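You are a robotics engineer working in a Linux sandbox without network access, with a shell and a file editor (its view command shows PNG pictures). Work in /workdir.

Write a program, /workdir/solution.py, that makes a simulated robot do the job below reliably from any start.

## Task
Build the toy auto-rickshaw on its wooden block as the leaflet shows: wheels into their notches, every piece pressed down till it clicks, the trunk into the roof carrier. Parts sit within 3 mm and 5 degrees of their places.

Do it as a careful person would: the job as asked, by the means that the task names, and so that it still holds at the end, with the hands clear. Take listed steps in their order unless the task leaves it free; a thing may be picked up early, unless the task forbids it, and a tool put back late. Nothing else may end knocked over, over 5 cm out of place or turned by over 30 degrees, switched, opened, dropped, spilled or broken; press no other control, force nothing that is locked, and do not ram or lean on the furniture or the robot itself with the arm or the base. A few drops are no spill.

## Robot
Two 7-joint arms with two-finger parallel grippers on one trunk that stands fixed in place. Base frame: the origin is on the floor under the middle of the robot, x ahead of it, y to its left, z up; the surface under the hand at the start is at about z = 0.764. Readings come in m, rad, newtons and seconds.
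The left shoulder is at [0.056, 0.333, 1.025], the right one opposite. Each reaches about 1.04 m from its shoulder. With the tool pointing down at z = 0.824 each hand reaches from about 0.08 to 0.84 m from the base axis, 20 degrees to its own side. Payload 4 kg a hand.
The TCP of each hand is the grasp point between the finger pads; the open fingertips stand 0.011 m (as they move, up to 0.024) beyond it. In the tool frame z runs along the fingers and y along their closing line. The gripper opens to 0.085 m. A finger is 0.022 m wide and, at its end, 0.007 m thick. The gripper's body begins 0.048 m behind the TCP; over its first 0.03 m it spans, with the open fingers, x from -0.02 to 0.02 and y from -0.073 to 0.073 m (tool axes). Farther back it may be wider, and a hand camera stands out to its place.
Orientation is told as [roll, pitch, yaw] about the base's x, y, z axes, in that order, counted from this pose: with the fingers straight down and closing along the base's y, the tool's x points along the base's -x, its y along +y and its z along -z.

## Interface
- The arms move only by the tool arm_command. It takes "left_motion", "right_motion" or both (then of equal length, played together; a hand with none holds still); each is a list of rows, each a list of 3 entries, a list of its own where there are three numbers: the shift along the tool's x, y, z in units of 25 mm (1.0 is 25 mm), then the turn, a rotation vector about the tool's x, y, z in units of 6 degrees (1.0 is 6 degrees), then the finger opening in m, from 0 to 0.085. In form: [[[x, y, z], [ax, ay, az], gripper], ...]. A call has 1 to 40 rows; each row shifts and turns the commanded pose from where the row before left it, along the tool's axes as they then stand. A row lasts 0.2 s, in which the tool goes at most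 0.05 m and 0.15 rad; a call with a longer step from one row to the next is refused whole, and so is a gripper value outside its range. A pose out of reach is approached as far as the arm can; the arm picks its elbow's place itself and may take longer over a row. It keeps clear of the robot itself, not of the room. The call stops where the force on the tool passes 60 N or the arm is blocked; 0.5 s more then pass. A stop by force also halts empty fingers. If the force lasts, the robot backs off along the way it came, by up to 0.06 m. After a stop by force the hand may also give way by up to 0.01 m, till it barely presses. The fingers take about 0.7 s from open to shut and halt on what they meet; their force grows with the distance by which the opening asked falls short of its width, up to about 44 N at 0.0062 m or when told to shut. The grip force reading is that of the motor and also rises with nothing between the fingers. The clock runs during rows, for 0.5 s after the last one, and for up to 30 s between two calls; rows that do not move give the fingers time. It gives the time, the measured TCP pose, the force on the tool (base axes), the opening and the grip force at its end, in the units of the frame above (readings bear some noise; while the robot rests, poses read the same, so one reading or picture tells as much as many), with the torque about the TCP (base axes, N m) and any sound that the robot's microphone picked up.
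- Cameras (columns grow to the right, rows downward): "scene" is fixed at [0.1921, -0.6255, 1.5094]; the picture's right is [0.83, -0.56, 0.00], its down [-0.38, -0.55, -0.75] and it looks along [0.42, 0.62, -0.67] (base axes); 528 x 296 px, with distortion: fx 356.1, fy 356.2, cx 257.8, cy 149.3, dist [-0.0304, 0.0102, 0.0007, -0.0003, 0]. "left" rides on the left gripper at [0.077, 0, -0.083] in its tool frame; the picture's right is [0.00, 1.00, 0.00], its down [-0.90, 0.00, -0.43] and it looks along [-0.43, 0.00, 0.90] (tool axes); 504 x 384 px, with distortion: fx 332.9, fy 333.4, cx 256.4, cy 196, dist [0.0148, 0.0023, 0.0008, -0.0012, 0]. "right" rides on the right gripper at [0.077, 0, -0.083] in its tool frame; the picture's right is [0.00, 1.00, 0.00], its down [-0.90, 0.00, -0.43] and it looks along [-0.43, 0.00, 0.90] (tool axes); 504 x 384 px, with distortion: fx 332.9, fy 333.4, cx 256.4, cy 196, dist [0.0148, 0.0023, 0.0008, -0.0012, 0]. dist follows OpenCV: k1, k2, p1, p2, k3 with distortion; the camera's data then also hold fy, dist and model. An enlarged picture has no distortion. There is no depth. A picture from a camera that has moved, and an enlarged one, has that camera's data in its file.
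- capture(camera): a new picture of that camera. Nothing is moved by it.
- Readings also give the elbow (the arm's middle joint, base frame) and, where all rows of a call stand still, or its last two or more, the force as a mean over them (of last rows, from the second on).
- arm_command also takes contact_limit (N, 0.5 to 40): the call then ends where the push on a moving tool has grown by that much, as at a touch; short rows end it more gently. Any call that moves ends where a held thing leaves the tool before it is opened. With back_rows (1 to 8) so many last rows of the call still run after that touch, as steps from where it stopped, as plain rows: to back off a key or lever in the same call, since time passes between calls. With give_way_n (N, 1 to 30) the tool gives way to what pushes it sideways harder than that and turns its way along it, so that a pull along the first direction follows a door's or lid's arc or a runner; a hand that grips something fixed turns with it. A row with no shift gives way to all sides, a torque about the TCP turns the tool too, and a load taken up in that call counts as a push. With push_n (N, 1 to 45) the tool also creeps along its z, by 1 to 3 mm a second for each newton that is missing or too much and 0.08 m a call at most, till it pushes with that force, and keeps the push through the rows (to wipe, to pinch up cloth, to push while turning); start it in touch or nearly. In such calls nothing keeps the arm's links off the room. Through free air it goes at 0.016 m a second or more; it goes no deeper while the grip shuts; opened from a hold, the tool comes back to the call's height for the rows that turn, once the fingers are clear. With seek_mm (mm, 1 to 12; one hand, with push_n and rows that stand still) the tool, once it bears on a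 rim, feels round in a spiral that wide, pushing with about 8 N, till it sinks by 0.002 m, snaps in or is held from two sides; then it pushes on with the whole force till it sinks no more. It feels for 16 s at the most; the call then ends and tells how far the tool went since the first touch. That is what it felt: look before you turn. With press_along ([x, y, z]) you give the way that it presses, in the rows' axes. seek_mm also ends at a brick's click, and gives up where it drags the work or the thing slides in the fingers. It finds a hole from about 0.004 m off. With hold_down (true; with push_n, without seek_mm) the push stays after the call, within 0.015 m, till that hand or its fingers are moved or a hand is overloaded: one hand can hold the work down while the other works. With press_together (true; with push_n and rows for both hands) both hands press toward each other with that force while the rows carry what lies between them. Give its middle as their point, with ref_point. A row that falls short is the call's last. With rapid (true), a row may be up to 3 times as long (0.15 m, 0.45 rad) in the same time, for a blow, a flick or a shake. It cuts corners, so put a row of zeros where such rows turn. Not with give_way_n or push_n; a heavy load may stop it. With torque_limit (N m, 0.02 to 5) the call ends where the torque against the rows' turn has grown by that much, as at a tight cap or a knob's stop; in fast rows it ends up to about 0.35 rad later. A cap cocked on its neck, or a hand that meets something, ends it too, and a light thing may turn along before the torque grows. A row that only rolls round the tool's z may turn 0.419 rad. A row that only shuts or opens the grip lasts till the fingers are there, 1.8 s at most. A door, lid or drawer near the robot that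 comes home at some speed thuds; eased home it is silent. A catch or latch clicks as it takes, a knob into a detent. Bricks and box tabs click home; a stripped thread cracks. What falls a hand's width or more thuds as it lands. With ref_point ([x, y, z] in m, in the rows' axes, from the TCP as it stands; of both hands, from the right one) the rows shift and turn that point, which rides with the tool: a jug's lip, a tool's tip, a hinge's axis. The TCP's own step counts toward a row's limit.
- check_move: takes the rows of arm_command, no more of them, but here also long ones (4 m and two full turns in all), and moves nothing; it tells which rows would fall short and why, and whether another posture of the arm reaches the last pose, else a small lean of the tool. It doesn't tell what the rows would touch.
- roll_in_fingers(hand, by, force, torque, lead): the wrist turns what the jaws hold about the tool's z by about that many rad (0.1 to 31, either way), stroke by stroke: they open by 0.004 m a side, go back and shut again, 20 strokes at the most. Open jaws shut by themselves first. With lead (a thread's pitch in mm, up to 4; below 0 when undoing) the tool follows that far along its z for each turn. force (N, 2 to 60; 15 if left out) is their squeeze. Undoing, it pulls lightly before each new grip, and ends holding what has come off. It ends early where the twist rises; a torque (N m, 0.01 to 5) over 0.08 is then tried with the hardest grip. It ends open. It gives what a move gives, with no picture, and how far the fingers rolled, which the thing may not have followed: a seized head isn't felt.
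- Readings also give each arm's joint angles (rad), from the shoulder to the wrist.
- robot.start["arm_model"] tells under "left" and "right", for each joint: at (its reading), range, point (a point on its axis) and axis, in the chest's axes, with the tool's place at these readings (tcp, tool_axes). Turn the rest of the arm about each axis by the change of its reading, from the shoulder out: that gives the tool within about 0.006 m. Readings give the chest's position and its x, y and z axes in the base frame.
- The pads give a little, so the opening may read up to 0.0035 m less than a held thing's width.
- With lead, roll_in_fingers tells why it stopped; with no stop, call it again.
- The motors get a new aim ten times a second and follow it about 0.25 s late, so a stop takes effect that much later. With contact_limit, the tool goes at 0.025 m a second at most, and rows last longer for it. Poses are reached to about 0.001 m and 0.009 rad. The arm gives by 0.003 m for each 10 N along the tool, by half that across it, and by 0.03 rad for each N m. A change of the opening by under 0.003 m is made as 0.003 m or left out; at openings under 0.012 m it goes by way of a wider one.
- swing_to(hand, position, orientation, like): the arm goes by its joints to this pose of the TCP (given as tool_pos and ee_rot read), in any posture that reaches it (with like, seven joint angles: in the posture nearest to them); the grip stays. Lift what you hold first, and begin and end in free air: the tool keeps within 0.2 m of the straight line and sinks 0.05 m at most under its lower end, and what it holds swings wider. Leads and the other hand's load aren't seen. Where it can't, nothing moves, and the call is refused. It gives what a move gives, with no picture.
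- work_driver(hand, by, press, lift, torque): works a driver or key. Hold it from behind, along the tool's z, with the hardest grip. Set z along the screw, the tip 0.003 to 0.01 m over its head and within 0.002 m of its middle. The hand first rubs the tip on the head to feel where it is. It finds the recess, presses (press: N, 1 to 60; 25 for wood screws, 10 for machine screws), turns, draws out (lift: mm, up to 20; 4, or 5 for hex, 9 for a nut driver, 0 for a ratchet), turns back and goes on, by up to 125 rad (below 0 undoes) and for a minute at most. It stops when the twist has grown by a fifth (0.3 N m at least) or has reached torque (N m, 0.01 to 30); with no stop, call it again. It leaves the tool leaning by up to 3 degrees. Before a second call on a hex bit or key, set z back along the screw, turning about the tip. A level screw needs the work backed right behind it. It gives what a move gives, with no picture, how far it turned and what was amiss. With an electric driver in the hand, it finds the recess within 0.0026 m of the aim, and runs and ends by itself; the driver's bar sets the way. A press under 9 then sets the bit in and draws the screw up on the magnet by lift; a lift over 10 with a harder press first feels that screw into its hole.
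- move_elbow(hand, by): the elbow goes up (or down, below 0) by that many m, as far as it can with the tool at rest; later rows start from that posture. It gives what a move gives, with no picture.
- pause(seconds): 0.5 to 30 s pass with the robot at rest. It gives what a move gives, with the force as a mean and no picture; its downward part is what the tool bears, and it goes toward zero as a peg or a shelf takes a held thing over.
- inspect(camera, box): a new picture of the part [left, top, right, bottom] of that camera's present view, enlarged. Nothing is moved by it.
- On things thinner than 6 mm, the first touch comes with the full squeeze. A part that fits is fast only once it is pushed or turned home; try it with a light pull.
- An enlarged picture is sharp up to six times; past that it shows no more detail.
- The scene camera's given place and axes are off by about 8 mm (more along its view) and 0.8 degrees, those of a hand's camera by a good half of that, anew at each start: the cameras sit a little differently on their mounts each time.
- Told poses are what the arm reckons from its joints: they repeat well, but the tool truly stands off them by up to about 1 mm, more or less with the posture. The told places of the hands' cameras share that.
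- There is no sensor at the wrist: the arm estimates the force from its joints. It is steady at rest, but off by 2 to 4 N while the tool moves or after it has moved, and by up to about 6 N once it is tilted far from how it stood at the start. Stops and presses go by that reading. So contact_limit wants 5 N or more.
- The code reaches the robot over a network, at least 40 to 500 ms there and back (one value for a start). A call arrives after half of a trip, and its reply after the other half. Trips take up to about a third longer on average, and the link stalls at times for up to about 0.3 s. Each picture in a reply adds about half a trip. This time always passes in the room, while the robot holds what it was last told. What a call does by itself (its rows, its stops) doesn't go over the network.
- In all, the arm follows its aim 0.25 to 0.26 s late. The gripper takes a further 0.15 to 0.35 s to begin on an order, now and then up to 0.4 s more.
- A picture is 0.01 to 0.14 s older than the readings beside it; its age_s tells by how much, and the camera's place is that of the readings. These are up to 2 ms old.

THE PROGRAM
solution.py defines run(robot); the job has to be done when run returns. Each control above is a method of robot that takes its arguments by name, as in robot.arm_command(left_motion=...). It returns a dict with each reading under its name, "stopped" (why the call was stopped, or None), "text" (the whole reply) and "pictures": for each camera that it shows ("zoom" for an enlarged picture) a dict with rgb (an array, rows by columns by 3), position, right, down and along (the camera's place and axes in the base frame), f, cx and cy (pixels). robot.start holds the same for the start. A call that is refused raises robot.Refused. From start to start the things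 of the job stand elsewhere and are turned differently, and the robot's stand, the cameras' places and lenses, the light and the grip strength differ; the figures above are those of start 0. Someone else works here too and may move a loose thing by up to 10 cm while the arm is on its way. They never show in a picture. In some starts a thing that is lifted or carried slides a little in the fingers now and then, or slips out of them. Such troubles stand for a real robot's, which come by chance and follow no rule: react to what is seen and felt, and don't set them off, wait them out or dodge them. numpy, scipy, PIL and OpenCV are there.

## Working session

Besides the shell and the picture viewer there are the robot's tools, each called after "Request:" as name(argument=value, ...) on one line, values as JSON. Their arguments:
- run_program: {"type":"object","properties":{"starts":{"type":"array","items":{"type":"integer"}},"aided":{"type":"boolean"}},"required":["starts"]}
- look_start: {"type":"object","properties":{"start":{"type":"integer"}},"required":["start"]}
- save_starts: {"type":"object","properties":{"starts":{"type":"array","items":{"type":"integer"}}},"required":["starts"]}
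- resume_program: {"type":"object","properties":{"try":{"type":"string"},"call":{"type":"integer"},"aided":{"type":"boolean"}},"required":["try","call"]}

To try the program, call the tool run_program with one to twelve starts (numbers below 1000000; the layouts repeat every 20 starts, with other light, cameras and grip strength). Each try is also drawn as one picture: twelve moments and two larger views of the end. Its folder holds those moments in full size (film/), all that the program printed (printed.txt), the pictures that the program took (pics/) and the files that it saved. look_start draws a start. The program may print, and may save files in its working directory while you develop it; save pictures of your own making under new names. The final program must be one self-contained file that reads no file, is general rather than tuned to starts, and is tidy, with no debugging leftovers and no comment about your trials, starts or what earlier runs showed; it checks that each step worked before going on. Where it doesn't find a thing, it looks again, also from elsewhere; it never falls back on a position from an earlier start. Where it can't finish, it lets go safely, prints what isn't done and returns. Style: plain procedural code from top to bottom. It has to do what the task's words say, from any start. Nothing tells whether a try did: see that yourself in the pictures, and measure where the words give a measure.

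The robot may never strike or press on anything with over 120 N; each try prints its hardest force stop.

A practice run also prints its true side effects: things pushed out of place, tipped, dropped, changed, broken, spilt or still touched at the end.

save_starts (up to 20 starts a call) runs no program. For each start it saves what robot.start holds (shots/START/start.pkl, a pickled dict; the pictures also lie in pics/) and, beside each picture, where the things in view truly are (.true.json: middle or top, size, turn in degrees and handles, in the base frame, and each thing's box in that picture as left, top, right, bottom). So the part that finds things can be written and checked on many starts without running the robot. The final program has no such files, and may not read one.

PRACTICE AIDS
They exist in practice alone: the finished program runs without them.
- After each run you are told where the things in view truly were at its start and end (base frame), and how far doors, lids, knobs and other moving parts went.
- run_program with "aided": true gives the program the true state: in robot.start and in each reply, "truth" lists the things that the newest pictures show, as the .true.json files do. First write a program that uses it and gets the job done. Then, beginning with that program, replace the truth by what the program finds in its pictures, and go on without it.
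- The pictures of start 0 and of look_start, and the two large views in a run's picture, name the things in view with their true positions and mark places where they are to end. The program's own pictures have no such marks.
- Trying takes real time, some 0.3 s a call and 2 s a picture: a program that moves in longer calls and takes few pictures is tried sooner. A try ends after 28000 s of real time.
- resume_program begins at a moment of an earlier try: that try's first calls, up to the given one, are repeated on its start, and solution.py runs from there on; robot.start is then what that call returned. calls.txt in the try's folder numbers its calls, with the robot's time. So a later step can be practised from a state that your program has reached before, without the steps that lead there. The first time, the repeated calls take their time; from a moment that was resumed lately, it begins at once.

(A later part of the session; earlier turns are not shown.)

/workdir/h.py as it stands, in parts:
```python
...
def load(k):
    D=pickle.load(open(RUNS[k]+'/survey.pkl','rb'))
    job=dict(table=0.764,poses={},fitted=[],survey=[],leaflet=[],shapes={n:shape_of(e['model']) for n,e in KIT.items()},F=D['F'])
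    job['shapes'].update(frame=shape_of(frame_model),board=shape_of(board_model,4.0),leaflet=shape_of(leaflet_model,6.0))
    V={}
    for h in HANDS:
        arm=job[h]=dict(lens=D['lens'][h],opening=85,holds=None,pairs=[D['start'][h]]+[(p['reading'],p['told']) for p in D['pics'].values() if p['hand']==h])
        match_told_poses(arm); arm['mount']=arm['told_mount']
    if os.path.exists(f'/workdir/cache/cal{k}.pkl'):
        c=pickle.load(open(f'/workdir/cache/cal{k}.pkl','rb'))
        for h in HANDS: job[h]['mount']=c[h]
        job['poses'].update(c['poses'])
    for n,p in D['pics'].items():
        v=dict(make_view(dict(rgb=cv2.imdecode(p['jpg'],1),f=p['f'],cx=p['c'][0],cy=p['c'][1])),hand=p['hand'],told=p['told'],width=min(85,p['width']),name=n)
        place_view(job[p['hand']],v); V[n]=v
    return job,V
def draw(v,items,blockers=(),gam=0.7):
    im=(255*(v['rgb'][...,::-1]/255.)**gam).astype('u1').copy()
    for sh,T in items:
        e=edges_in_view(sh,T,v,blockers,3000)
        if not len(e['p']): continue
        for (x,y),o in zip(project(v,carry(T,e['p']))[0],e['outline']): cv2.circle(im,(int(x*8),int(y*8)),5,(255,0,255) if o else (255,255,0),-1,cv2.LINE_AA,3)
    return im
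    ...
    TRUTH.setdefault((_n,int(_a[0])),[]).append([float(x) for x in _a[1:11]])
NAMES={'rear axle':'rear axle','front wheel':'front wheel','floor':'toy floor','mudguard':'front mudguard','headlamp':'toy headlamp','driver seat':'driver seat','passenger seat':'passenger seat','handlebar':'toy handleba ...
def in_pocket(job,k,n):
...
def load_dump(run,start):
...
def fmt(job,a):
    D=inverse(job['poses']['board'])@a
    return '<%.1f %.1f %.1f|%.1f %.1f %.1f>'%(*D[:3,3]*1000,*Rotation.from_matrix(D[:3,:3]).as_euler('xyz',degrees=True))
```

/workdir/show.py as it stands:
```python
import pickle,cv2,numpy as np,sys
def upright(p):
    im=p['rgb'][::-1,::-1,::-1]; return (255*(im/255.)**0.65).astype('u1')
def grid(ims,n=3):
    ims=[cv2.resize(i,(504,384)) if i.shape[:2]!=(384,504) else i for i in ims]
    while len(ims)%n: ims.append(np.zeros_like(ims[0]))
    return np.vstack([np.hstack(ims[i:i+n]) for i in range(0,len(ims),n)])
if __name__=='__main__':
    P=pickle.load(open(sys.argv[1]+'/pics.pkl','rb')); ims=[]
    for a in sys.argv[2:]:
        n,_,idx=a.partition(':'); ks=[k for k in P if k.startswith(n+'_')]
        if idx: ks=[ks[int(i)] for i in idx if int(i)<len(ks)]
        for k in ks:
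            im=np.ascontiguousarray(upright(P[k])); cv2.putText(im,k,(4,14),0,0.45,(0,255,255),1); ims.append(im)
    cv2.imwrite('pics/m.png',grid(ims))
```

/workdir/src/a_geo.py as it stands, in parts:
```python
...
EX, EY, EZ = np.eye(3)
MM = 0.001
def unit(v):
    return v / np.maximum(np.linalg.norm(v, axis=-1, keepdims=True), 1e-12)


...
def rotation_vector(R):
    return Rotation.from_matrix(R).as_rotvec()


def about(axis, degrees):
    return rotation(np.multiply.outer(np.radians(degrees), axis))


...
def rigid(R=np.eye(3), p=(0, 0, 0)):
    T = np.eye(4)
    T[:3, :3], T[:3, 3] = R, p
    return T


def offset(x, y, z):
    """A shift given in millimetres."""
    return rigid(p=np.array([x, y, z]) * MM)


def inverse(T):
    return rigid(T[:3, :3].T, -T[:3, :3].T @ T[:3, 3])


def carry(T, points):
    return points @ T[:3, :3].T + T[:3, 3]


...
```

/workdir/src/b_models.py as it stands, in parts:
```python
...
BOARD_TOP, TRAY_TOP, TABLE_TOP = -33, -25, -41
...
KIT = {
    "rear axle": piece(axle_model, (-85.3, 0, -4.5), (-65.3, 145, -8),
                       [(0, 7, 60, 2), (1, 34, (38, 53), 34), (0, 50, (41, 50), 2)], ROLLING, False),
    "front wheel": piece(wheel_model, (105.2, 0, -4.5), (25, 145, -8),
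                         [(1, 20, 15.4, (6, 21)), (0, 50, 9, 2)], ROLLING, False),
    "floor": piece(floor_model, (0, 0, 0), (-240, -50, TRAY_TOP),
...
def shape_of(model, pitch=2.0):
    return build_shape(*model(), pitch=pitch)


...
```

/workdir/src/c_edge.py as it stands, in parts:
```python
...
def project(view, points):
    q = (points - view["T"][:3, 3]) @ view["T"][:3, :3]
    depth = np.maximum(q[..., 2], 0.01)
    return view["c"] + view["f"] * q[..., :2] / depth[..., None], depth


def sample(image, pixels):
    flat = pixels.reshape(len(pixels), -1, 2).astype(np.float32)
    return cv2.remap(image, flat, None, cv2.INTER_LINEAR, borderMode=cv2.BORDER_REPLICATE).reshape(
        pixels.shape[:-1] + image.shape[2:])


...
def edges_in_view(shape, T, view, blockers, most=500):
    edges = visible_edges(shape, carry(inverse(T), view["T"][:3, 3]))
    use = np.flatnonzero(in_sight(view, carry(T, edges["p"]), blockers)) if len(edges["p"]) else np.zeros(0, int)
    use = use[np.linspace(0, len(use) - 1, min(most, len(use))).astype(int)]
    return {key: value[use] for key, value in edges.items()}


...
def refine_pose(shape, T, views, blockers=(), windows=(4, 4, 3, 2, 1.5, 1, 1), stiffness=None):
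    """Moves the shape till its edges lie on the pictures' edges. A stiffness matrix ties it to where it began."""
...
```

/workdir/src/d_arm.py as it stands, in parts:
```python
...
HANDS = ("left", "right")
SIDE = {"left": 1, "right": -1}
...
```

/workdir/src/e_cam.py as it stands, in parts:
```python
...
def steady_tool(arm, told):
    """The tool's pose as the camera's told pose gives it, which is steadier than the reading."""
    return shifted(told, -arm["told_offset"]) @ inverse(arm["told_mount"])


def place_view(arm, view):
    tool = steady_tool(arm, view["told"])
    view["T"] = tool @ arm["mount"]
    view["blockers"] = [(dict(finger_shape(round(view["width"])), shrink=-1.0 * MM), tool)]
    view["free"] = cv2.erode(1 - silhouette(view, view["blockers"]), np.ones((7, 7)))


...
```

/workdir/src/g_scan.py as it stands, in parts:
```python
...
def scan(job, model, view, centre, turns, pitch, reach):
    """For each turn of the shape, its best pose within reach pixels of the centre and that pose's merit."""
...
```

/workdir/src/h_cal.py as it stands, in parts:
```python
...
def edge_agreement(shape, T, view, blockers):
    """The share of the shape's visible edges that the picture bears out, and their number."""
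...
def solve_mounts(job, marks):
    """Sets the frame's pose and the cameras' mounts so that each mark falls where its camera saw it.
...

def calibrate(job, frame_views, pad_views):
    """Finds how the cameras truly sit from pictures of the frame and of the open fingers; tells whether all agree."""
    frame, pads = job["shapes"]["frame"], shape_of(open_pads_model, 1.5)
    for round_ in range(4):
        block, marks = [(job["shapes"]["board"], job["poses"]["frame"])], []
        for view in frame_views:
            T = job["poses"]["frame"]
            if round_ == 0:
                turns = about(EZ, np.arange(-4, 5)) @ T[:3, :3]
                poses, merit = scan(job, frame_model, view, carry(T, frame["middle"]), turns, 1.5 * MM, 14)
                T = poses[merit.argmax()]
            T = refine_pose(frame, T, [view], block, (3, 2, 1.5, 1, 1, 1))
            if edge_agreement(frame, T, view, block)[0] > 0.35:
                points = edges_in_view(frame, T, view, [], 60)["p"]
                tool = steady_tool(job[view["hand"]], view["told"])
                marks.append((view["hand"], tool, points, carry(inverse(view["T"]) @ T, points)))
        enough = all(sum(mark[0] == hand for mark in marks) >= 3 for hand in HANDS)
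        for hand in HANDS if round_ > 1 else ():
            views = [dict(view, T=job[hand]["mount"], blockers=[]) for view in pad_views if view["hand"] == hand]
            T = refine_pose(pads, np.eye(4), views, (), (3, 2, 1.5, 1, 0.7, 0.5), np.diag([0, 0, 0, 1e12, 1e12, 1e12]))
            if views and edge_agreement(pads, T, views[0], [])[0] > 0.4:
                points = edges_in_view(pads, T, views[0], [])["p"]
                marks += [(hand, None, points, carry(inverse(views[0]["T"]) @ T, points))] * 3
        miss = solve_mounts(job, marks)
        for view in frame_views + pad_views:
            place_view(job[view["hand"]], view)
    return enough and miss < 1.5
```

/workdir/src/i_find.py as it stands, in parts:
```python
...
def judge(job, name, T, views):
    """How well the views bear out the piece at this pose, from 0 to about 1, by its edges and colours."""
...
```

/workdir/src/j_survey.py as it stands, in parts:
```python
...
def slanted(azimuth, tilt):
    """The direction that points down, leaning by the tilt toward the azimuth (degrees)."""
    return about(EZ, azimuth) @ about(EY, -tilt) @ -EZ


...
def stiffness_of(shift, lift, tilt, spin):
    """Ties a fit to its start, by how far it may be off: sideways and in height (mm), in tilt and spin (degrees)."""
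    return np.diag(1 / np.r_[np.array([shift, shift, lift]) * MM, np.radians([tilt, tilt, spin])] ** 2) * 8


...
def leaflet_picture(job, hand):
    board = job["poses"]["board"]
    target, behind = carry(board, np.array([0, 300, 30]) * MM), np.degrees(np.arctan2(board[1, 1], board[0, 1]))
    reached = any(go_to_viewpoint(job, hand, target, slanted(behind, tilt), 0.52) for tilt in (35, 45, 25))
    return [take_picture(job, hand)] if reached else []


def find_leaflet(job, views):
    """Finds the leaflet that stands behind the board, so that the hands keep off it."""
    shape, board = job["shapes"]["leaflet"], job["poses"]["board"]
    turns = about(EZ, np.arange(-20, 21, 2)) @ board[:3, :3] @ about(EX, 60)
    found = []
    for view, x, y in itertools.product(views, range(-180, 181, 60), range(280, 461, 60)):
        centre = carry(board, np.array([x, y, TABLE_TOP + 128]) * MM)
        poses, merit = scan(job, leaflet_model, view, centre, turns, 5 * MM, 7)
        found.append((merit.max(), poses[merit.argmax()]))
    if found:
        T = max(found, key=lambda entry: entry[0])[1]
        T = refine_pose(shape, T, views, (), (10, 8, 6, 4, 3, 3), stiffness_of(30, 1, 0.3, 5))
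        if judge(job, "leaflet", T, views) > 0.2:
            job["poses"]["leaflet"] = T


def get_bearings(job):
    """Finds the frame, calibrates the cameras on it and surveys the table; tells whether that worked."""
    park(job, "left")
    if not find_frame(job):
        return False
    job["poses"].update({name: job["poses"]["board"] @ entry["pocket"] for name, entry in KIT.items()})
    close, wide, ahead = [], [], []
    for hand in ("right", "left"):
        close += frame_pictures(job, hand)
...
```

View /workdir/pics/m.png

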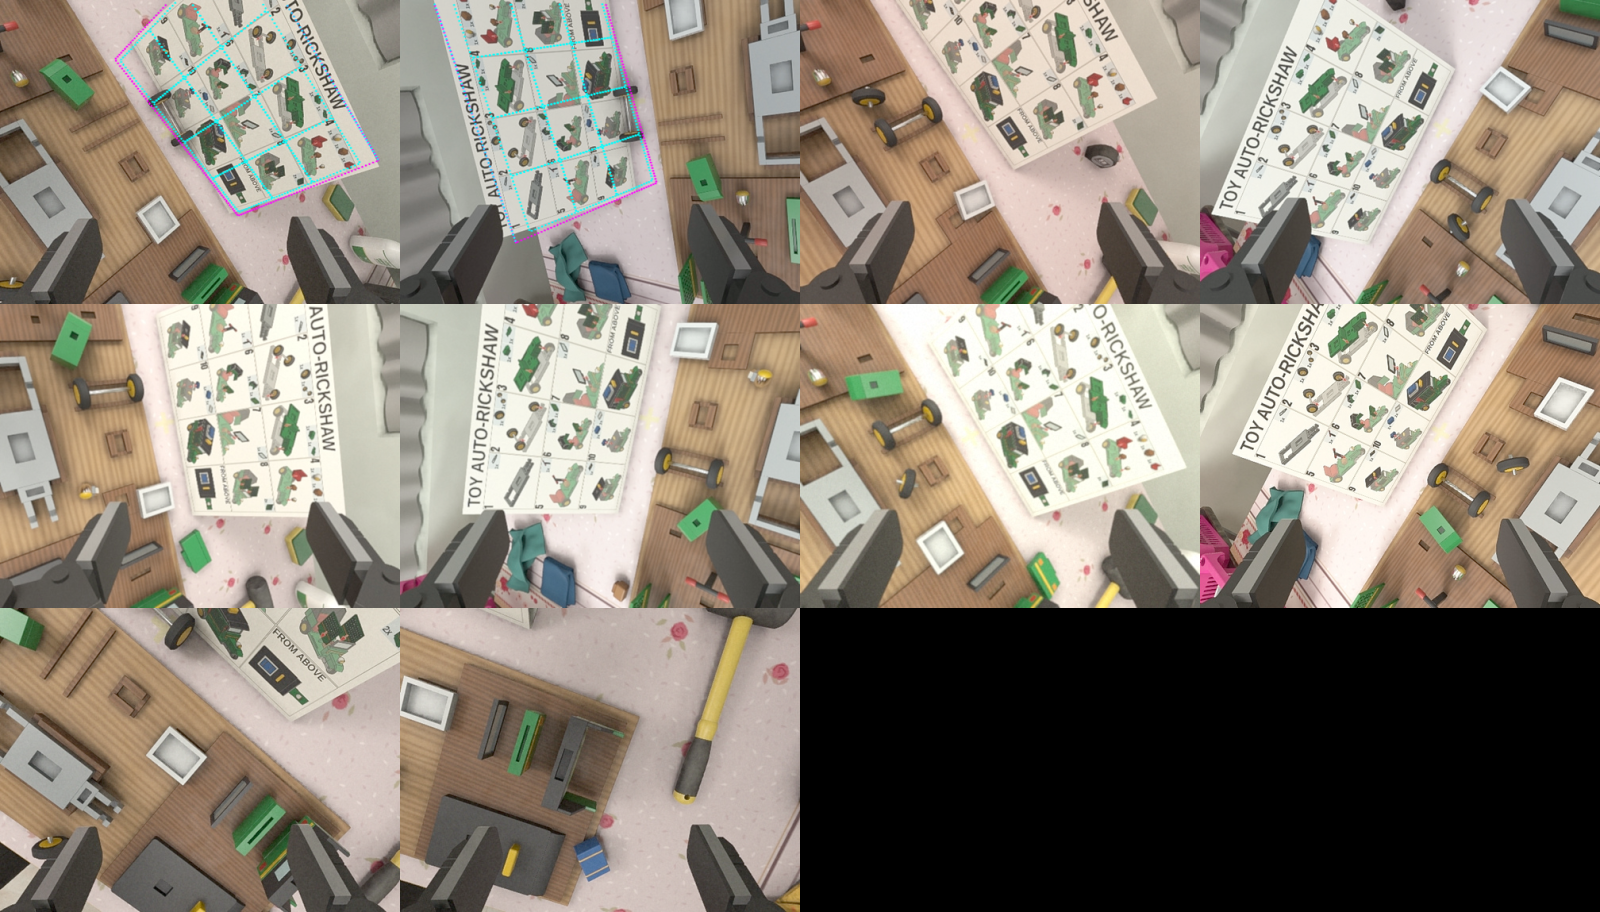

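```bash
cd /workdir && cat > t13.py <<'EOF'
from h import *
job,V=load_dump('015',41)
ims=[]
for v in job['survey']:
    px,d=project(v,np.array([[0.848,-0.079,0.789]]))
    x,y=px[0].astype(int)
    if 0<x<504 and 0<y<384:
        im=cv2.copyMakeBorder(draw(v,[]),70,70,70,70,0)[y:y+140,x:x+140]; ims.append(cv2.resize(im,(420,420),interpolation=cv2.INTER_CUBIC))
cv2.imwrite('pics/m.png',np.hstack(ims))
for s in (42,43,44,46,54):
    job,V=load_dump('015',s)
    views=job['survey'][-2:]
    shape, board = job["shapes"]["leaflet"], job["poses"]["board"]
    turns = about(EZ, np.arange(-20, 21, 2)) @ board[:3, :3] @ about(EX, 60)
    found = []
    for view, x, y in itertools.product(views, range(-180, 181, 60), range(280, 461, 60)):
        centre = carry(board, np.array([x, y, TABLE_TOP + 128]) * MM)
        poses, merit = scan(job, leaflet_model, view, centre, turns, 5 * MM, 7)
        found.append((merit.max(), poses[merit.argmax()]))
    found.sort(key=lambda e:-e[0])
    for m,T in found[:3]:
        U = refine_pose(shape, T, views, (), (10, 8, 6, 4, 3, 3), stiffness_of(30, 1, 0.3, 5))
        print(s,'%.2f'%m,fmt(job,T),fmt(job,U),'%.2f'%judge(job,'leaflet',U,views),[ '%.2f'%edge_agreement(shape,U,v,[])[0] for v in views])
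EOF
OMP_NUM_THREADS=1 python t13.py
```

```text
42 0.25 <-84.7 294.0 -41.0|60.0 -0.0 4.0> <-86.6 292.3 -40.6|60.0 -0.3 4.1> 0.19 ['0.27', '0.24']
42 0.25 <-167.3 208.8 -41.0|60.0 0.0 2.0> <-167.2 207.2 -40.9|60.0 -0.0 2.1> 0.14 ['0.27', '0.22']
42 0.23 <-94.7 274.0 -41.0|60.0 -0.0 4.0> <-90.4 276.2 -39.8|59.9 0.1 5.1> 0.51 ['0.64', '0.62']
43 0.24 <9.8 294.0 -41.0|60.0 0.0 -4.0> <5.6 293.5 -41.1|60.0 0.0 -4.3> 0.17 ['0.28', '0.22']
43 0.23 <12.6 273.8 -41.0|60.0 0.0 2.0> <7.7 274.1 -41.0|60.1 0.1 -0.7> 0.40 ['0.47', '0.49']
43 0.23 <27.6 273.7 -41.0|60.0 0.0 2.0> <25.8 273.8 -41.0|60.0 0.1 0.2> 0.25 ['0.27', '0.29']
44 0.23 <100.0 208.7 -41.0|60.0 0.0 0.0> <102.2 209.2 -40.8|59.9 0.0 0.8> 0.20 ['0.23', '0.24']
44 0.23 <57.3 208.8 -41.0|60.0 0.0 -2.0> <59.2 207.6 -40.9|60.0 -0.0 -1.9> 0.12 ['0.17', '0.22']
44 0.22 <56.5 271.1 -41.0|60.0 0.0 -14.0> <57.6 270.3 -40.9|60.0 0.0 -13.9> 0.18 ['0.17', '0.23']
46 0.27 <-30.3 213.9 -41.0|60.0 0.0 -4.0> <-32.0 213.4 -41.3|60.1 0.0 -4.2> 0.16 ['0.18', '0.18']
46 0.26 <-85.0 208.9 -41.0|60.0 0.0 0.0> <-87.3 206.7 -41.1|60.0 0.0 -0.2> 0.12 ['0.22', '0.20']
46 0.26 <24.7 208.9 -41.0|60.0 0.0 -4.0> <26.4 207.8 -41.4|60.1 -0.0 -2.4> 0.12 ['0.18', '0.25']
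54 0.22 <53.2 234.9 -41.0|60.0 0.0 10.0> <55.0 237.5 -41.1|60.0 0.1 10.5> 0.18 ['0.20', '0.20']
54 0.22 <48.2 235.0 -41.0|60.0 0.0 10.0> <48.7 236.5 -40.8|60.0 -0.0 10.5> 0.20 ['0.23', '0.20']
54 0.22 <40.6 229.5 -41.0|60.0 0.0 8.0> <43.8 233.0 -41.1|60.0 0.0 8.5> 0.18 ['0.18', '0.20']
```

View /workdir/pics/m.png

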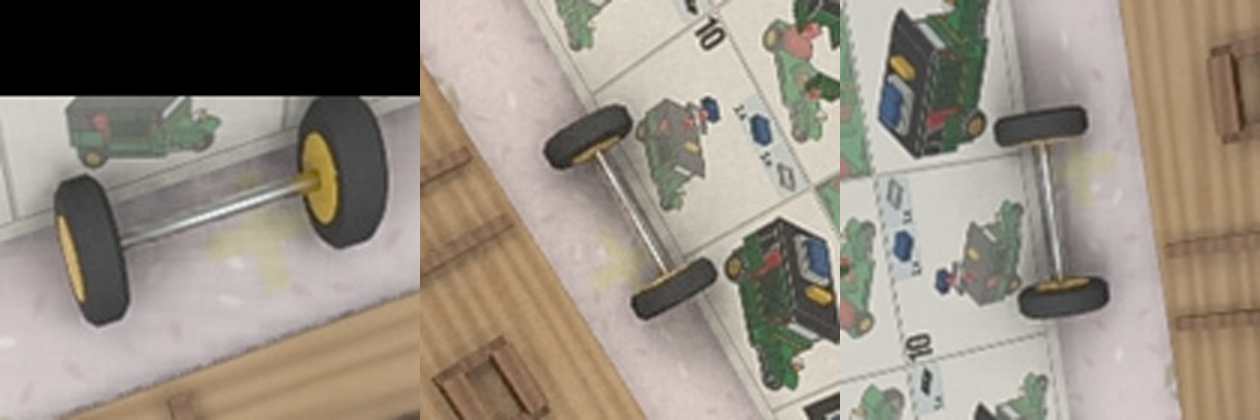

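```bash
cd /workdir && python - <<'EOF'
import re
s=open('src/j_survey.py').read()
a=s.index('def find_leaflet'); b=s.index('def get_bearings')
s=s[:a]+'''def find_leaflet(job, views):
    """Finds the leaflet that stands behind the board, so that the hands keep off it.

    Its plane is the one on which the views show the same print; its edges then tell where it stands in that plane."""
    shape, board = job["shapes"]["leaflet"], job["poses"]["board"]
    sheet = np.array([(x, y, 0) for x in range(-100, 101, 5) for y in range(20, 200, 5)]) * MM
    planes = [board @ offset(0, y, TABLE_TOP) @ rigid(about(EZ, yaw) @ about(EX, 60))
              for y in range(210, 380, 2) for yaw in range(-15, 16)]
    points = np.array([carry(T, sheet) for T in planes])
    prints = []
    for view in views:
        grey, pixels = view["image"][..., 0], project(view, points)[0]
        detail = (cv2.GaussianBlur(grey, (0, 0), 1.5) - cv2.GaussianBlur(grey, (0, 0), 6)) * view["free"]
        prints.append(unit(sample(np.pad(detail[1:-1, 1:-1], 1), pixels)))
    plane = planes[np.linalg.norm(np.sum(prints, 0), axis=1).argmax()]
    T = max((plane @ offset(x, 0, 0) for x in range(-160, 161, 3)), key=lambda T: judge(job, "leaflet", T, views))
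    T = refine_pose(shape, T, views, (), (4, 3, 3, 2), stiffness_of(5, 1, 0.3, 1))
    if judge(job, "leaflet", T, views) > 0.25:
        job["poses"]["leaflet"] = T


'''+s[b:]
open('src/j_survey.py','w').write(s)
EOF
cat > t13.py <<'EOF'
from h import *
for s in map(int,sys.argv[1:]):
    job,V=load_dump('015',s)
    views=job['survey'][-2:]; old=job['poses'].pop('leaflet',None)
    t=time.time(); find_leaflet(job,views); T=job['poses'].get('leaflet')
    B=job['poses']['board']; yaw=np.degrees(np.arctan2(B[1,0],B[0,0]))
    print(s,T is not None and (fmt(job,T),'%.2f'%judge(job,'leaflet',T,views)),old is not None and fmt(job,old),'%.1fs'%(time.time()-t),'board',B[:3,3]*1000,'%.2f'%yaw)
EOF
OMP_NUM_THREADS=1 python t13.py 40 41 42 43 44 45 > o1 & OMP_NUM_THREADS=1 python t13.py 46 48 49 50 51 54 > o2; wait; cat o1 o2
```

```text
40 False <-2.5 272.4 -40.8|60.0 -0.0 4.8> 3.3s board [540.01   5.02 804.55] -90.09
41 False <39.8 260.1 -41.0|60.0 0.0 7.5> 3.2s board [590.09 -95.29 805.52] -90.08
42 ('<-93.5 290.5 -41.1|60.0 0.1 3.1>', '0.26') False 3.0s board [589.6   55.15 805.21] -90.05
43 False False 3.0s board [489.74 -94.6  804.81] -90.14
44 False False 3.1s board [ 540.16 -143.81  805.02] -90.13
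45 False <0.1 277.3 -40.8|60.0 0.1 3.0> 3.0s board [489.77  55.03 805.46] -90.04
46 False False 3.1s board [539.7  -92.69 804.81] -90.15
48 False <65.4 280.4 -40.7|60.1 0.1 3.9> 2.7s board [539.09  55.05 804.66] -89.91
49 False <-1.0 296.2 -41.2|60.0 -0.1 -2.1> 2.7s board [538.72 -94.52 804.39] -89.23
50 False <-62.8 278.8 -40.8|59.9 -0.0 -2.7> 2.9s board [539.68 -95.28 804.34] -89.90
51 False <17.8 240.1 -41.2|60.0 0.0 3.6> 3.2s board [540.55 -43.8  804.71] -90.17
54 False False 3.4s board [589.43   6.11 805.4 ] -90.06
```

```bash
cd /workdir && cat > t13.py <<'EOF'
from h import *
out=[]
for s in map(int,sys.argv[1:]):
    job,V=load_dump('015',s)
    views=job['survey'][-2:]; board=job['poses']['board']
    sheet = np.array([(x, y, 0) for x in range(-100, 101, 5) for y in range(20, 200, 5)]) * MM
    ys=range(210,380,2)
    for slope in (55,60,65):
        planes = [board @ offset(0, y, TABLE_TOP) @ rigid(about(EZ, yaw) @ about(EX, slope)) for y in ys for yaw in range(-15, 16)]
        points = np.array([carry(T, sheet) for T in planes])
        prints = []
        for view in views:
            grey, pixels = view["image"][..., 0], project(view, points)[0]
            detail = (cv2.GaussianBlur(grey, (0, 0), 1.5) - cv2.GaussianBlur(grey, (0, 0), 6)) * view["free"]
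            prints.append(unit(sample(np.pad(detail[1:-1, 1:-1], 1), pixels)))
        c=(prints[0]*prints[1]).sum(1); k=c.argmax(); print(s,slope,fmt(job,planes[k]),'%.2f'%c[k])
        if slope==60:
            g=np.array([[(x,y,0) for x in range(-320,321,2)] for y in range(320,-30,-2)])*MM
            out.append(np.hstack([sample(v['rgb'],project(v,carry(planes[k],g))[0]) for v in views])[...,::-1])
cv2.imwrite('pics/m.png',np.vstack(out))
EOF
OMP_NUM_THREADS=1 python t13.py 41 45 46
```

```text
41 55 <0.0 210.0 -41.0|55.0 0.0 2.0> 0.99
41 60 <0.0 224.0 -41.0|60.0 0.0 5.0> 0.99
41 65 <0.0 228.0 -41.0|65.0 0.0 -3.0> 0.99
45 55 <0.0 282.0 -41.0|55.0 0.0 -15.0> 0.98
45 60 <0.0 348.0 -41.0|60.0 0.0 -1.0> 0.98
45 65 <0.0 352.0 -41.0|65.0 0.0 4.0> 0.98
46 55 <0.0 360.0 -41.0|55.0 0.0 -5.0> 0.96
46 60 <0.0 364.0 -41.0|60.0 0.0 -7.0> 0.96
46 65 <0.0 364.0 -41.0|65.0 0.0 -9.0> 0.96
```

View /workdir/pics/m.png

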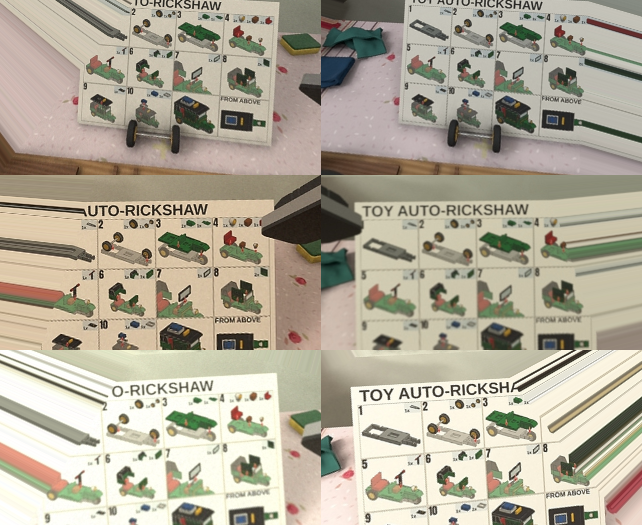

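```bash
cd /workdir && cat > t13.py <<'EOF'
from h import *
for s in map(int,sys.argv[1:]):
    job,V=load_dump('015',s)
    views=job['survey'][:-1]; old=job['poses'].pop('leaflet',None)
    t=time.time(); find_leaflet(job,views); T=job['poses'].get('leaflet')
    print(s,T is not None and (fmt(job,T),'%.2f'%judge(job,'leaflet',T,views)),old is not None and fmt(job,old),'%.1fs'%(time.time()-t))
EOF
OMP_NUM_THREADS=1 python t13.py 40 41 42 43 44 45 > o1 & OMP_NUM_THREADS=1 python t13.py 46 48 49 50 51 54 > o2; wait; cat o1 o2
```

```text
40 False <-2.5 272.4 -40.8|60.0 -0.0 4.8> 8.3s
41 False <39.8 260.1 -41.0|60.0 0.0 7.5> 8.8s
42 ('<-85.0 269.7 -41.1|60.0 -0.2 5.2>', '0.40') False 7.3s
43 False False 6.5s
44 False False 8.2s
45 False <0.1 277.3 -40.8|60.0 0.1 3.0> 7.1s
46 False False 9.0s
48 False <65.4 280.4 -40.7|60.1 0.1 3.9> 7.8s
49 False <-1.0 296.2 -41.2|60.0 -0.1 -2.1> 8.1s
50 False <-62.8 278.8 -40.8|59.9 -0.0 -2.7> 8.2s
51 ('<5.7 260.7 -41.0|60.1 -0.1 -1.5>', '0.38') <17.8 240.1 -41.2|60.0 0.0 3.6> 7.0s
54 False False 7.4s
```

```bash
cd /workdir && python - <<'EOF'
s=open('src/j_survey.py').read()
a=s.index('    sheet = np.array'); b=s.index('    T = refine_pose(shape, T, views, (), (4, 3, 3, 2)')
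s=s[:a]+'''    sheet = np.array([(x, y, 0) for x in range(-180, 181, 9) for y in range(20, 250, 9)]) * MM
    planes = [board @ offset(0, y, TABLE_TOP) @ rigid(about(EZ, yaw) @ about(EX, 60))
              for y in range(210, 380, 2) for yaw in range(-15, 16)]
    points = np.array([carry(T, sheet) for T in planes])
    prints = []
    for view in views:
        grey = view["image"][..., 0]
        detail = np.tanh(8 * (cv2.GaussianBlur(grey, (0, 0), 1.5) - cv2.GaussianBlur(grey, (0, 0), 6))) * view["free"]
        prints.append(sample(np.pad(detail[1:-1, 1:-1], 1), project(view, points)[0]))
    plane = planes[(np.sum(prints, 0) ** 2 - np.sum(np.square(prints), 0)).sum(1).argmax()]
    T = max((plane @ offset(x, 0, 0) for x in range(-160, 161, 4)), key=lambda T: judge(job, "leaflet", T, views))
'''+s[b:]
open('src/j_survey.py','w').write(s)
EOF
cat > t13.py <<'EOF'
from h import *
for s in map(int,sys.argv[1:]):
    job,V=load_dump('015',s)
    S=job['survey']; views=[S[1],S[5],S[8]]; old=job['poses'].pop('leaflet',None)
    t=time.time(); find_leaflet(job,views); T=job['poses'].get('leaflet')
    print(s,T is not None and (fmt(job,T),'%.2f'%judge(job,'leaflet',T,views)),old is not None and fmt(job,old),'%.1fs'%(time.time()-t))
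EOF
OMP_NUM_THREADS=1 python t13.py 40 41 42 43 44 45 > o1 & OMP_NUM_THREADS=1 python t13.py 46 48 49 50 51 54 > o2; wait; cat o1 o2; grep -c . tab.txt; grep -v "^ " tab.txt | tr '\n' ','
```

```text
40 ('<-11.8 268.9 -41.1|60.0 0.1 0.5>', '0.36') <-2.5 272.4 -40.8|60.0 -0.0 4.8> 2.6s
41 ('<20.1 271.6 -41.0|59.9 0.1 -1.2>', '0.39') <39.8 260.1 -41.0|60.0 0.0 7.5> 2.9s
42 ('<-85.0 269.8 -41.4|60.0 -0.1 5.2>', '0.40') False 3.0s
43 ('<5.5 270.0 -41.2|60.0 -0.1 -0.7>', '0.39') False 2.3s
44 ('<120.0 257.9 -40.9|60.0 -0.2 8.9>', '0.30') False 2.2s
45 ('<-8.4 270.7 -40.8|59.8 0.1 0.6>', '0.38') <0.1 277.3 -40.8|60.0 0.1 3.0> 2.2s
46 False False 2.8s
48 ('<60.1 272.9 -40.9|60.0 -0.2 0.2>', '0.31') <65.4 280.4 -40.7|60.1 0.1 3.9> 2.5s
49 ('<-7.8 273.1 -41.2|60.0 -0.1 -5.7>', '0.29') <-1.0 296.2 -41.2|60.0 -0.1 -2.1> 3.0s
50 ('<-72.3 275.5 -40.9|60.0 -0.1 -4.4>', '0.39') <-62.8 278.8 -40.8|59.9 -0.0 -2.7> 2.3s
51 ('<4.9 261.0 -40.8|60.0 -0.1 -2.2>', '0.40') <17.8 240.1 -41.2|60.0 0.0 3.6> 2.1s
54 ('<32.0 271.3 -41.0|60.0 0.0 -3.0>', '0.36') False 2.9s
336
rear axle,front wheel,toy trunk,toy floor,front mudguard,toy headlamp,passenger seat,driver seat,toy handlebar,front cowl,toy windscreen,rear shell,grille door,toy canopy,roof carrier,toy frame,
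```

```bash
cd /workdir && python - <<'EOF'
s=open('src/j_survey.py').read()
s=s.replace('slanted(behind, tilt), 0.52)','slanted(behind - 30 * SIDE[hand], tilt), 0.5)')
s=s.replace('''    if judge(job, "leaflet", T, views) > 0.25:
        job["poses"]["leaflet"] = T
''','''    if judge(job, "leaflet", T, views) > 0.15:
        job["poses"]["leaflet"] = T
''')
open('src/j_survey.py','w').write(s)
EOF
grep -A20 "^toy frame" tab.txt | head -5; grep solve_mounts runs/015_start49/log.txt | sed 's/.*->//'; cat > t13.py <<'EOF'
from h import *
job,V=load_dump('015',49)
F=job['poses']['frame']; ims=[]
for i in (1,2,3,4,5,11,12,13,14,15):
    v=V[i]; T=refine_pose(job['shapes']['frame'],F,[v],[(job['shapes']['board'],F)],(3,2,1.5,1,1,1))
    print(i,v['hand'],fmt(job,T),'%.2f %.2f'%(edge_agreement(job['shapes']['frame'],F,v,[(job['shapes']['board'],F)])[0],edge_agreement(job['shapes']['frame'],T,v,[(job['shapes']['board'],F)])[0]))
for h in HANDS:
    D=inverse(job[h]['told_mount'])@job[h]['mount']; print(h,D[:3,3]*1000,np.degrees(rotation_vector(D[:3,:3])))
items=[(job['shapes'][n],job['poses']['board']@KIT[n]['pocket']) for n in('floor','left door','right door','rear shell','canopy','windscreen')]+[(job['shapes']['board'],job['poses']['board'])]
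cv2.imwrite('pics/m.png',grid([draw(V[i],items) for i in (7,9,10,17,19,20)]))
EOF
OMP_NUM_THREADS=1 python t13.py
```

```text
toy frame
   9 [0.54, -0.092, 0.797] [0.243, 0.072, 0.016] -90.0 0 [0.789, 0.805] 
 1.03 
 0.614 
 0.296 
 0.309 
1 right <-0.0 0.1 -0.2|0.6 -0.7 0.4> 0.63 0.77
2 right <0.1 0.4 -0.2|0.2 -0.3 0.3> 0.69 0.81
3 right <-0.0 0.6 -0.8|0.6 -0.1 0.5> 0.69 0.85
4 right <0.1 0.9 -0.9|0.2 -0.1 0.5> 0.78 0.87
5 right <-0.3 0.2 0.4|-0.5 -0.0 0.5> 0.58 0.78
11 left <0.1 0.8 1.5|-0.4 -0.4 0.5> 0.74 0.82
12 left <0.2 0.7 0.6|0.3 -0.2 0.6> 0.67 0.84
13 left <-0.2 1.1 0.3|-0.2 -0.1 0.5> 0.67 0.90
14 left <0.3 1.3 1.0|-1.9 0.3 -0.1> 0.55 0.81
15 left <0.8 1.5 1.1|-0.5 -0.3 0.6> 0.50 0.78
left [-2.28  4.67 -2.42] [-0.13  0.76 -1.35]
right [-2.22  3.14 -3.19] [ 0.2   0.61 -0.79]
```

View /workdir/pics/m.png

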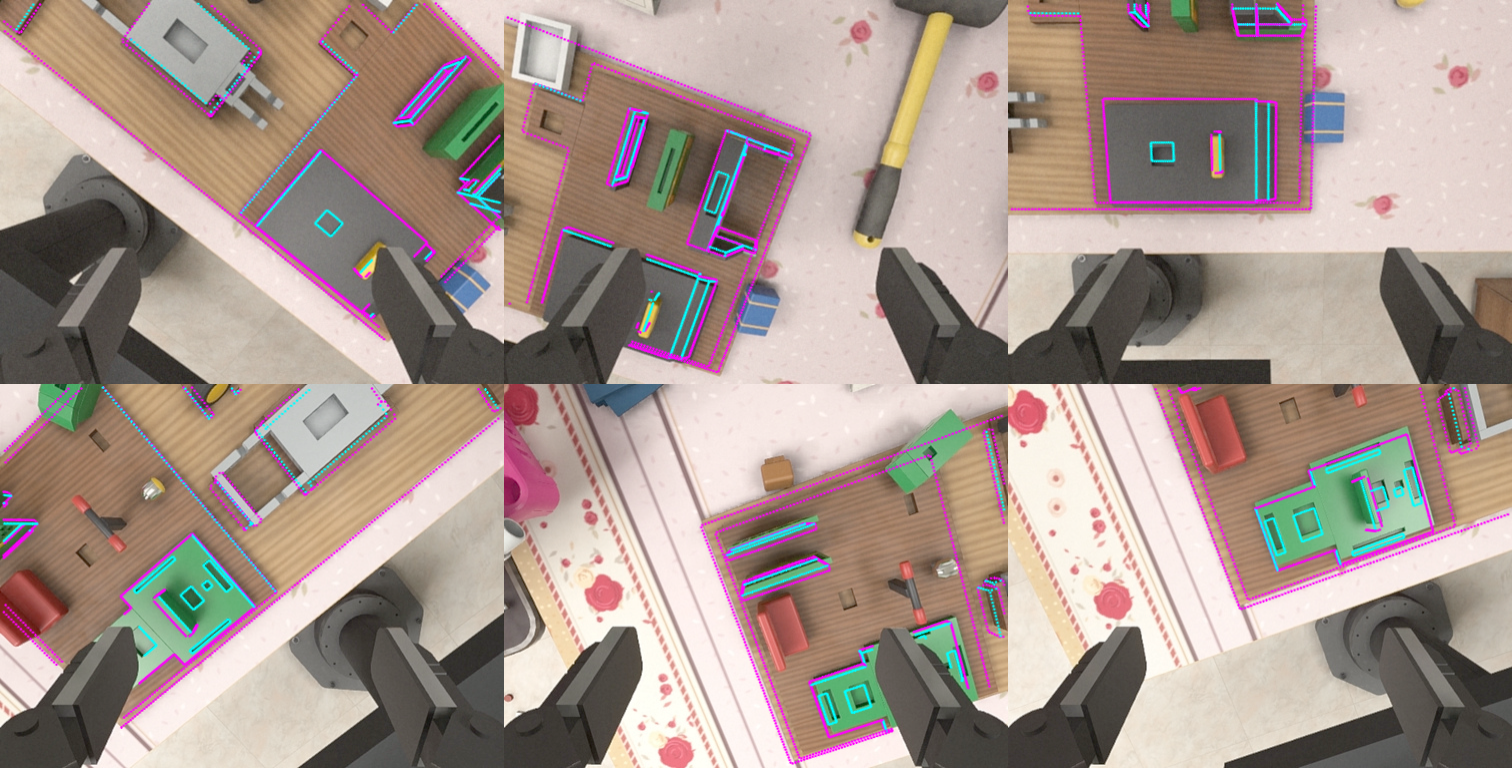

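```bash
cd /workdir && python - <<'EOF'
s=open('src/h_cal.py').read()
a=s.index('def calibrate')
s=s[:a]+'''def calibrate(job, close, wide):
    """Finds how the cameras truly sit from pictures of the frame and of the open fingers; tells whether all agree."""
    frame, pads = job["shapes"]["frame"], shape_of(open_pads_model, 1.5)
    for round_ in range(5):
        block, marks = [(job["shapes"]["board"], job["poses"]["frame"])], []
        for view in close + wide * (round_ > 1):
            T = job["poses"]["frame"]
            if len(edges_in_view(frame, T, view, block)["p"]) < 250:
                continue
            if round_ in (0, 2):
                turns = about(EZ, np.arange(-4, 5)) @ T[:3, :3]
                poses, merit = scan(job, frame_model, view, carry(T, frame["middle"]), turns, 1.5 * MM, 14 - 4 * round_)
                T = poses[merit.argmax()]
            T = refine_pose(frame, T, [view], block, (3, 2, 1.5, 1, 1, 1))
            if edge_agreement(frame, T, view, block)[0] > 0.35:
                points = edges_in_view(frame, T, view, [], 60)["p"]
                tool = steady_tool(job[view["hand"]], view["told"])
                marks.append((view["hand"], tool, points, carry(inverse(view["T"]) @ T, points)))
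        enough = all(sum(mark[0] == hand for mark in marks) >= 3 for hand in HANDS)
        for hand in HANDS if round_ > 2 else ():
            views = [dict(view, T=job[hand]["mount"], blockers=[]) for view in wide if view["hand"] == hand]
            T = refine_pose(pads, np.eye(4), views, (), (3, 2, 1.5, 1, 0.7, 0.5), np.diag([0, 0, 0, 1e12, 1e12, 1e12]))
            if views and edge_agreement(pads, T, views[0], [])[0] > 0.4:
                points = edges_in_view(pads, T, views[0], [])["p"]
                marks += [(hand, None, points, carry(inverse(views[0]["T"]) @ T, points))] * 3
        miss = solve_mounts(job, marks)
        for view in close + wide:
            place_view(job[view["hand"]], view)
    return enough and miss < 1.5
'''
open('src/h_cal.py','w').write(s)
EOF
cat > t13.py <<'EOF'
from h import *
import h as H
for s in map(int,sys.argv[1:]):
    job,V=load_dump('015',s); wide=job['survey']; ids=[v['id'] for v in wide]
    close=[V[i] for i in range(1,max(ids)) if i not in ids]
    old=job['poses']['frame']; oldm={h:job[h]['mount'] for h in HANDS}
    for h in HANDS: job[h]['mount']=job[h]['told_mount']; del job[h]['evidence']
    for v in close+wide: place_view(job[v['hand']],v)
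    job['poses']['frame']=old@offset(3,-4,2)@rigid(about(EZ,1))
    t=time.time(); ok=calibrate(job,close,wide); F=job['poses']['frame']
    def err(F):
        tr=np.array([round((F[0,3]-0.04)/0.05)*0.05+0.04,round((F[1,3]-0.005)/0.05)*0.05+0.005,0.805]); return np.r_[(F[:3,3]-tr)*1000,np.degrees(rotation_vector(F[:3,:3]@about(EZ,90)))]
    print(s,ok,err(old),err(F),'%.1fs'%(time.time()-t))
EOF
OMP_NUM_THREADS=1 python t13.py 40 41 42 43 44 45 > o1 & OMP_NUM_THREADS=1 python t13.py 46 48 49 50 51 54 > o2; wait; cat o1 o2
```

```text
40 True [-0.1  -0.03 -0.45  0.    0.    0.33] [ 0.    0.16 -0.47 -0.    0.22 -0.02] 5.7s
41 True [ 0.38 -0.51  0.52  0.    0.   -0.08] [ 0.35 -0.66  0.58 -0.07 -0.28 -0.06] 4.4s
42 True [ 0.04 -0.18  0.2   0.    0.   -0.06] [ 0.03 -0.22  0.25 -0.1   0.   -0.03] 5.2s
43 True [-0.06 -0.17 -0.19  0.    0.   -0.17] [-0.04 -0.17 -0.21 -0.15  0.22 -0.05] 5.4s
44 True [ 0.31  0.09  0.02  0.    0.   -0.27] [ 0.36  0.19 -0.09  0.03 -0.16 -0.01] 5.7s
45 True [-0.04 -0.09  0.47  0.    0.   -0.04] [ 0.12 -0.22  0.43 -0.04  0.23 -0.11] 5.6s
46 True [-0.29  0.63 -0.19  0.    0.   -0.52] [-0.3   0.66 -0.19  0.08  0.12  0.07] 5.3s
48 True [-0.71  0.4  -0.33  0.    0.    0.43] [-0.7   0.38 -0.33  0.04  0.04 -0.01] 5.6s
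49 True [-0.66  0.42 -0.61  0.    0.    1.18] [-0.62  0.41 -0.44 -0.04  0.26 -0.  ] 5.7s
50 True [-0.35 -0.84 -0.66  0.    0.    0.58] [-0.64 -0.62 -0.78 -0.14  0.19 -0.02] 5.4s
51 True [ 0.53 -0.09 -0.29  0.    0.   -0.28] [ 0.61  0.05 -0.19  0.06  0.    0.03] 4.7s
54 True [-0.47  0.24  0.38  0.    0.   -0.45] [-0.43  0.15  0.48 -0.08  0.11 -0.02] 5.7s
```

```bash
cd /workdir
ls shots | head -30 | tr '\n' ' '; python - <<'EOF'
import json,glob,numpy as np
s=sorted(glob.glob('/workdir/shots/*/pics/*.true.json'))
d=json.load(open(s[0])); print(type(d), (d if isinstance(d,list) else list(d.values())[0])[:1] if 1 else 0)
import collections
names=collections.Counter()
for f in s:
    d=json.load(open(f)); L=d if isinstance(d,list) else d.get('things',[])
    for t in L: names[t['name']]+=1
print(names)
EOF
```

```text
0 1 10 11 12 13 14 15 16 17 18 19 2 3 4 5 6 7 8 9 Traceback (most recent call last):
  File "<stdin>", line 3, in <module>
TypeError: 'float' object is not subscriptable
```

```bash
cd /workdir && python - <<'EOF'
import json,glob,numpy as np
s=sorted(glob.glob('/workdir/shots/*/pics/*.true.json'))
d=json.load(open(s[0])); print({k:(v if not isinstance(v,list) else v[:1]) for k,v in d.items()})
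import collections
names=collections.Counter()
for f in s:
    d=json.load(open(f)); L=[v for v in d.values() if isinstance(v,list)][0]
    for t in L: names[t.get('name')]+=1
print(dict(names))
EOF
```

```text
{'time_s': 0.0, 'things': [{'name': 'rear axle', 'centre': [0.685, 0.071, 0.797], 'size': [0.05, 0.106, 0.05], 'yaw': -90.0, 'tilt': 3, 'foot_top_z': [0.771, 0.823], 'box': [52, 241, 95, 282]}]}
{'rear axle': 60, 'front wheel': 60, 'toy trunk': 57, 'toy floor': 60, 'front mudguard': 60, 'toy headlamp': 60, 'passenger seat': 60, 'driver seat': 60, 'toy handlebar': 60, 'front cowl': 60, 'toy windscreen': 60, 'rear shell': 60, 'grille door': 120, 'toy canopy': 60, 'roof carrier': 60, 'toy frame': 3}
```

```bash
cd /workdir && cat > t13.py <<'EOF'
from h import *
out=[]
for k in range(20):
    job,V=load(k); F=job['F']
    g=np.array([[(x,y,-41) for x in range(-720,721,4)] for y in range(480,-200,-4)])*MM; P=carry(F,g)
    best=np.full(g.shape[:2],1e9); im=np.zeros(g.shape,'u1')
    for n,v in V.items():
        if not n.startswith('survey'): continue
        px,d=project(v,P); ok=((px>0)&(px<v['size']-1)).all(2)&(sample(v['free'],px)>0)
        c=np.where(ok,np.linalg.norm(P-v['T'][:3,3],axis=2),1e9); m=c<best; best[m]=c[m]; im[m]=sample(v['rgb'],px)[m]
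    im=(255*(im[...,::-1]/255.)**0.8).astype('u1').copy(); cv2.putText(im,str(k),(2,165),0,0.5,(0,255,255),1); out.append(im)
cv2.imwrite('pics/m.png',np.vstack([np.hstack(out[i:i+4]) for i in range(0,20,4)]))
EOF
OMP_NUM_THREADS=1 python t13.py
```

```text
(no output)
```

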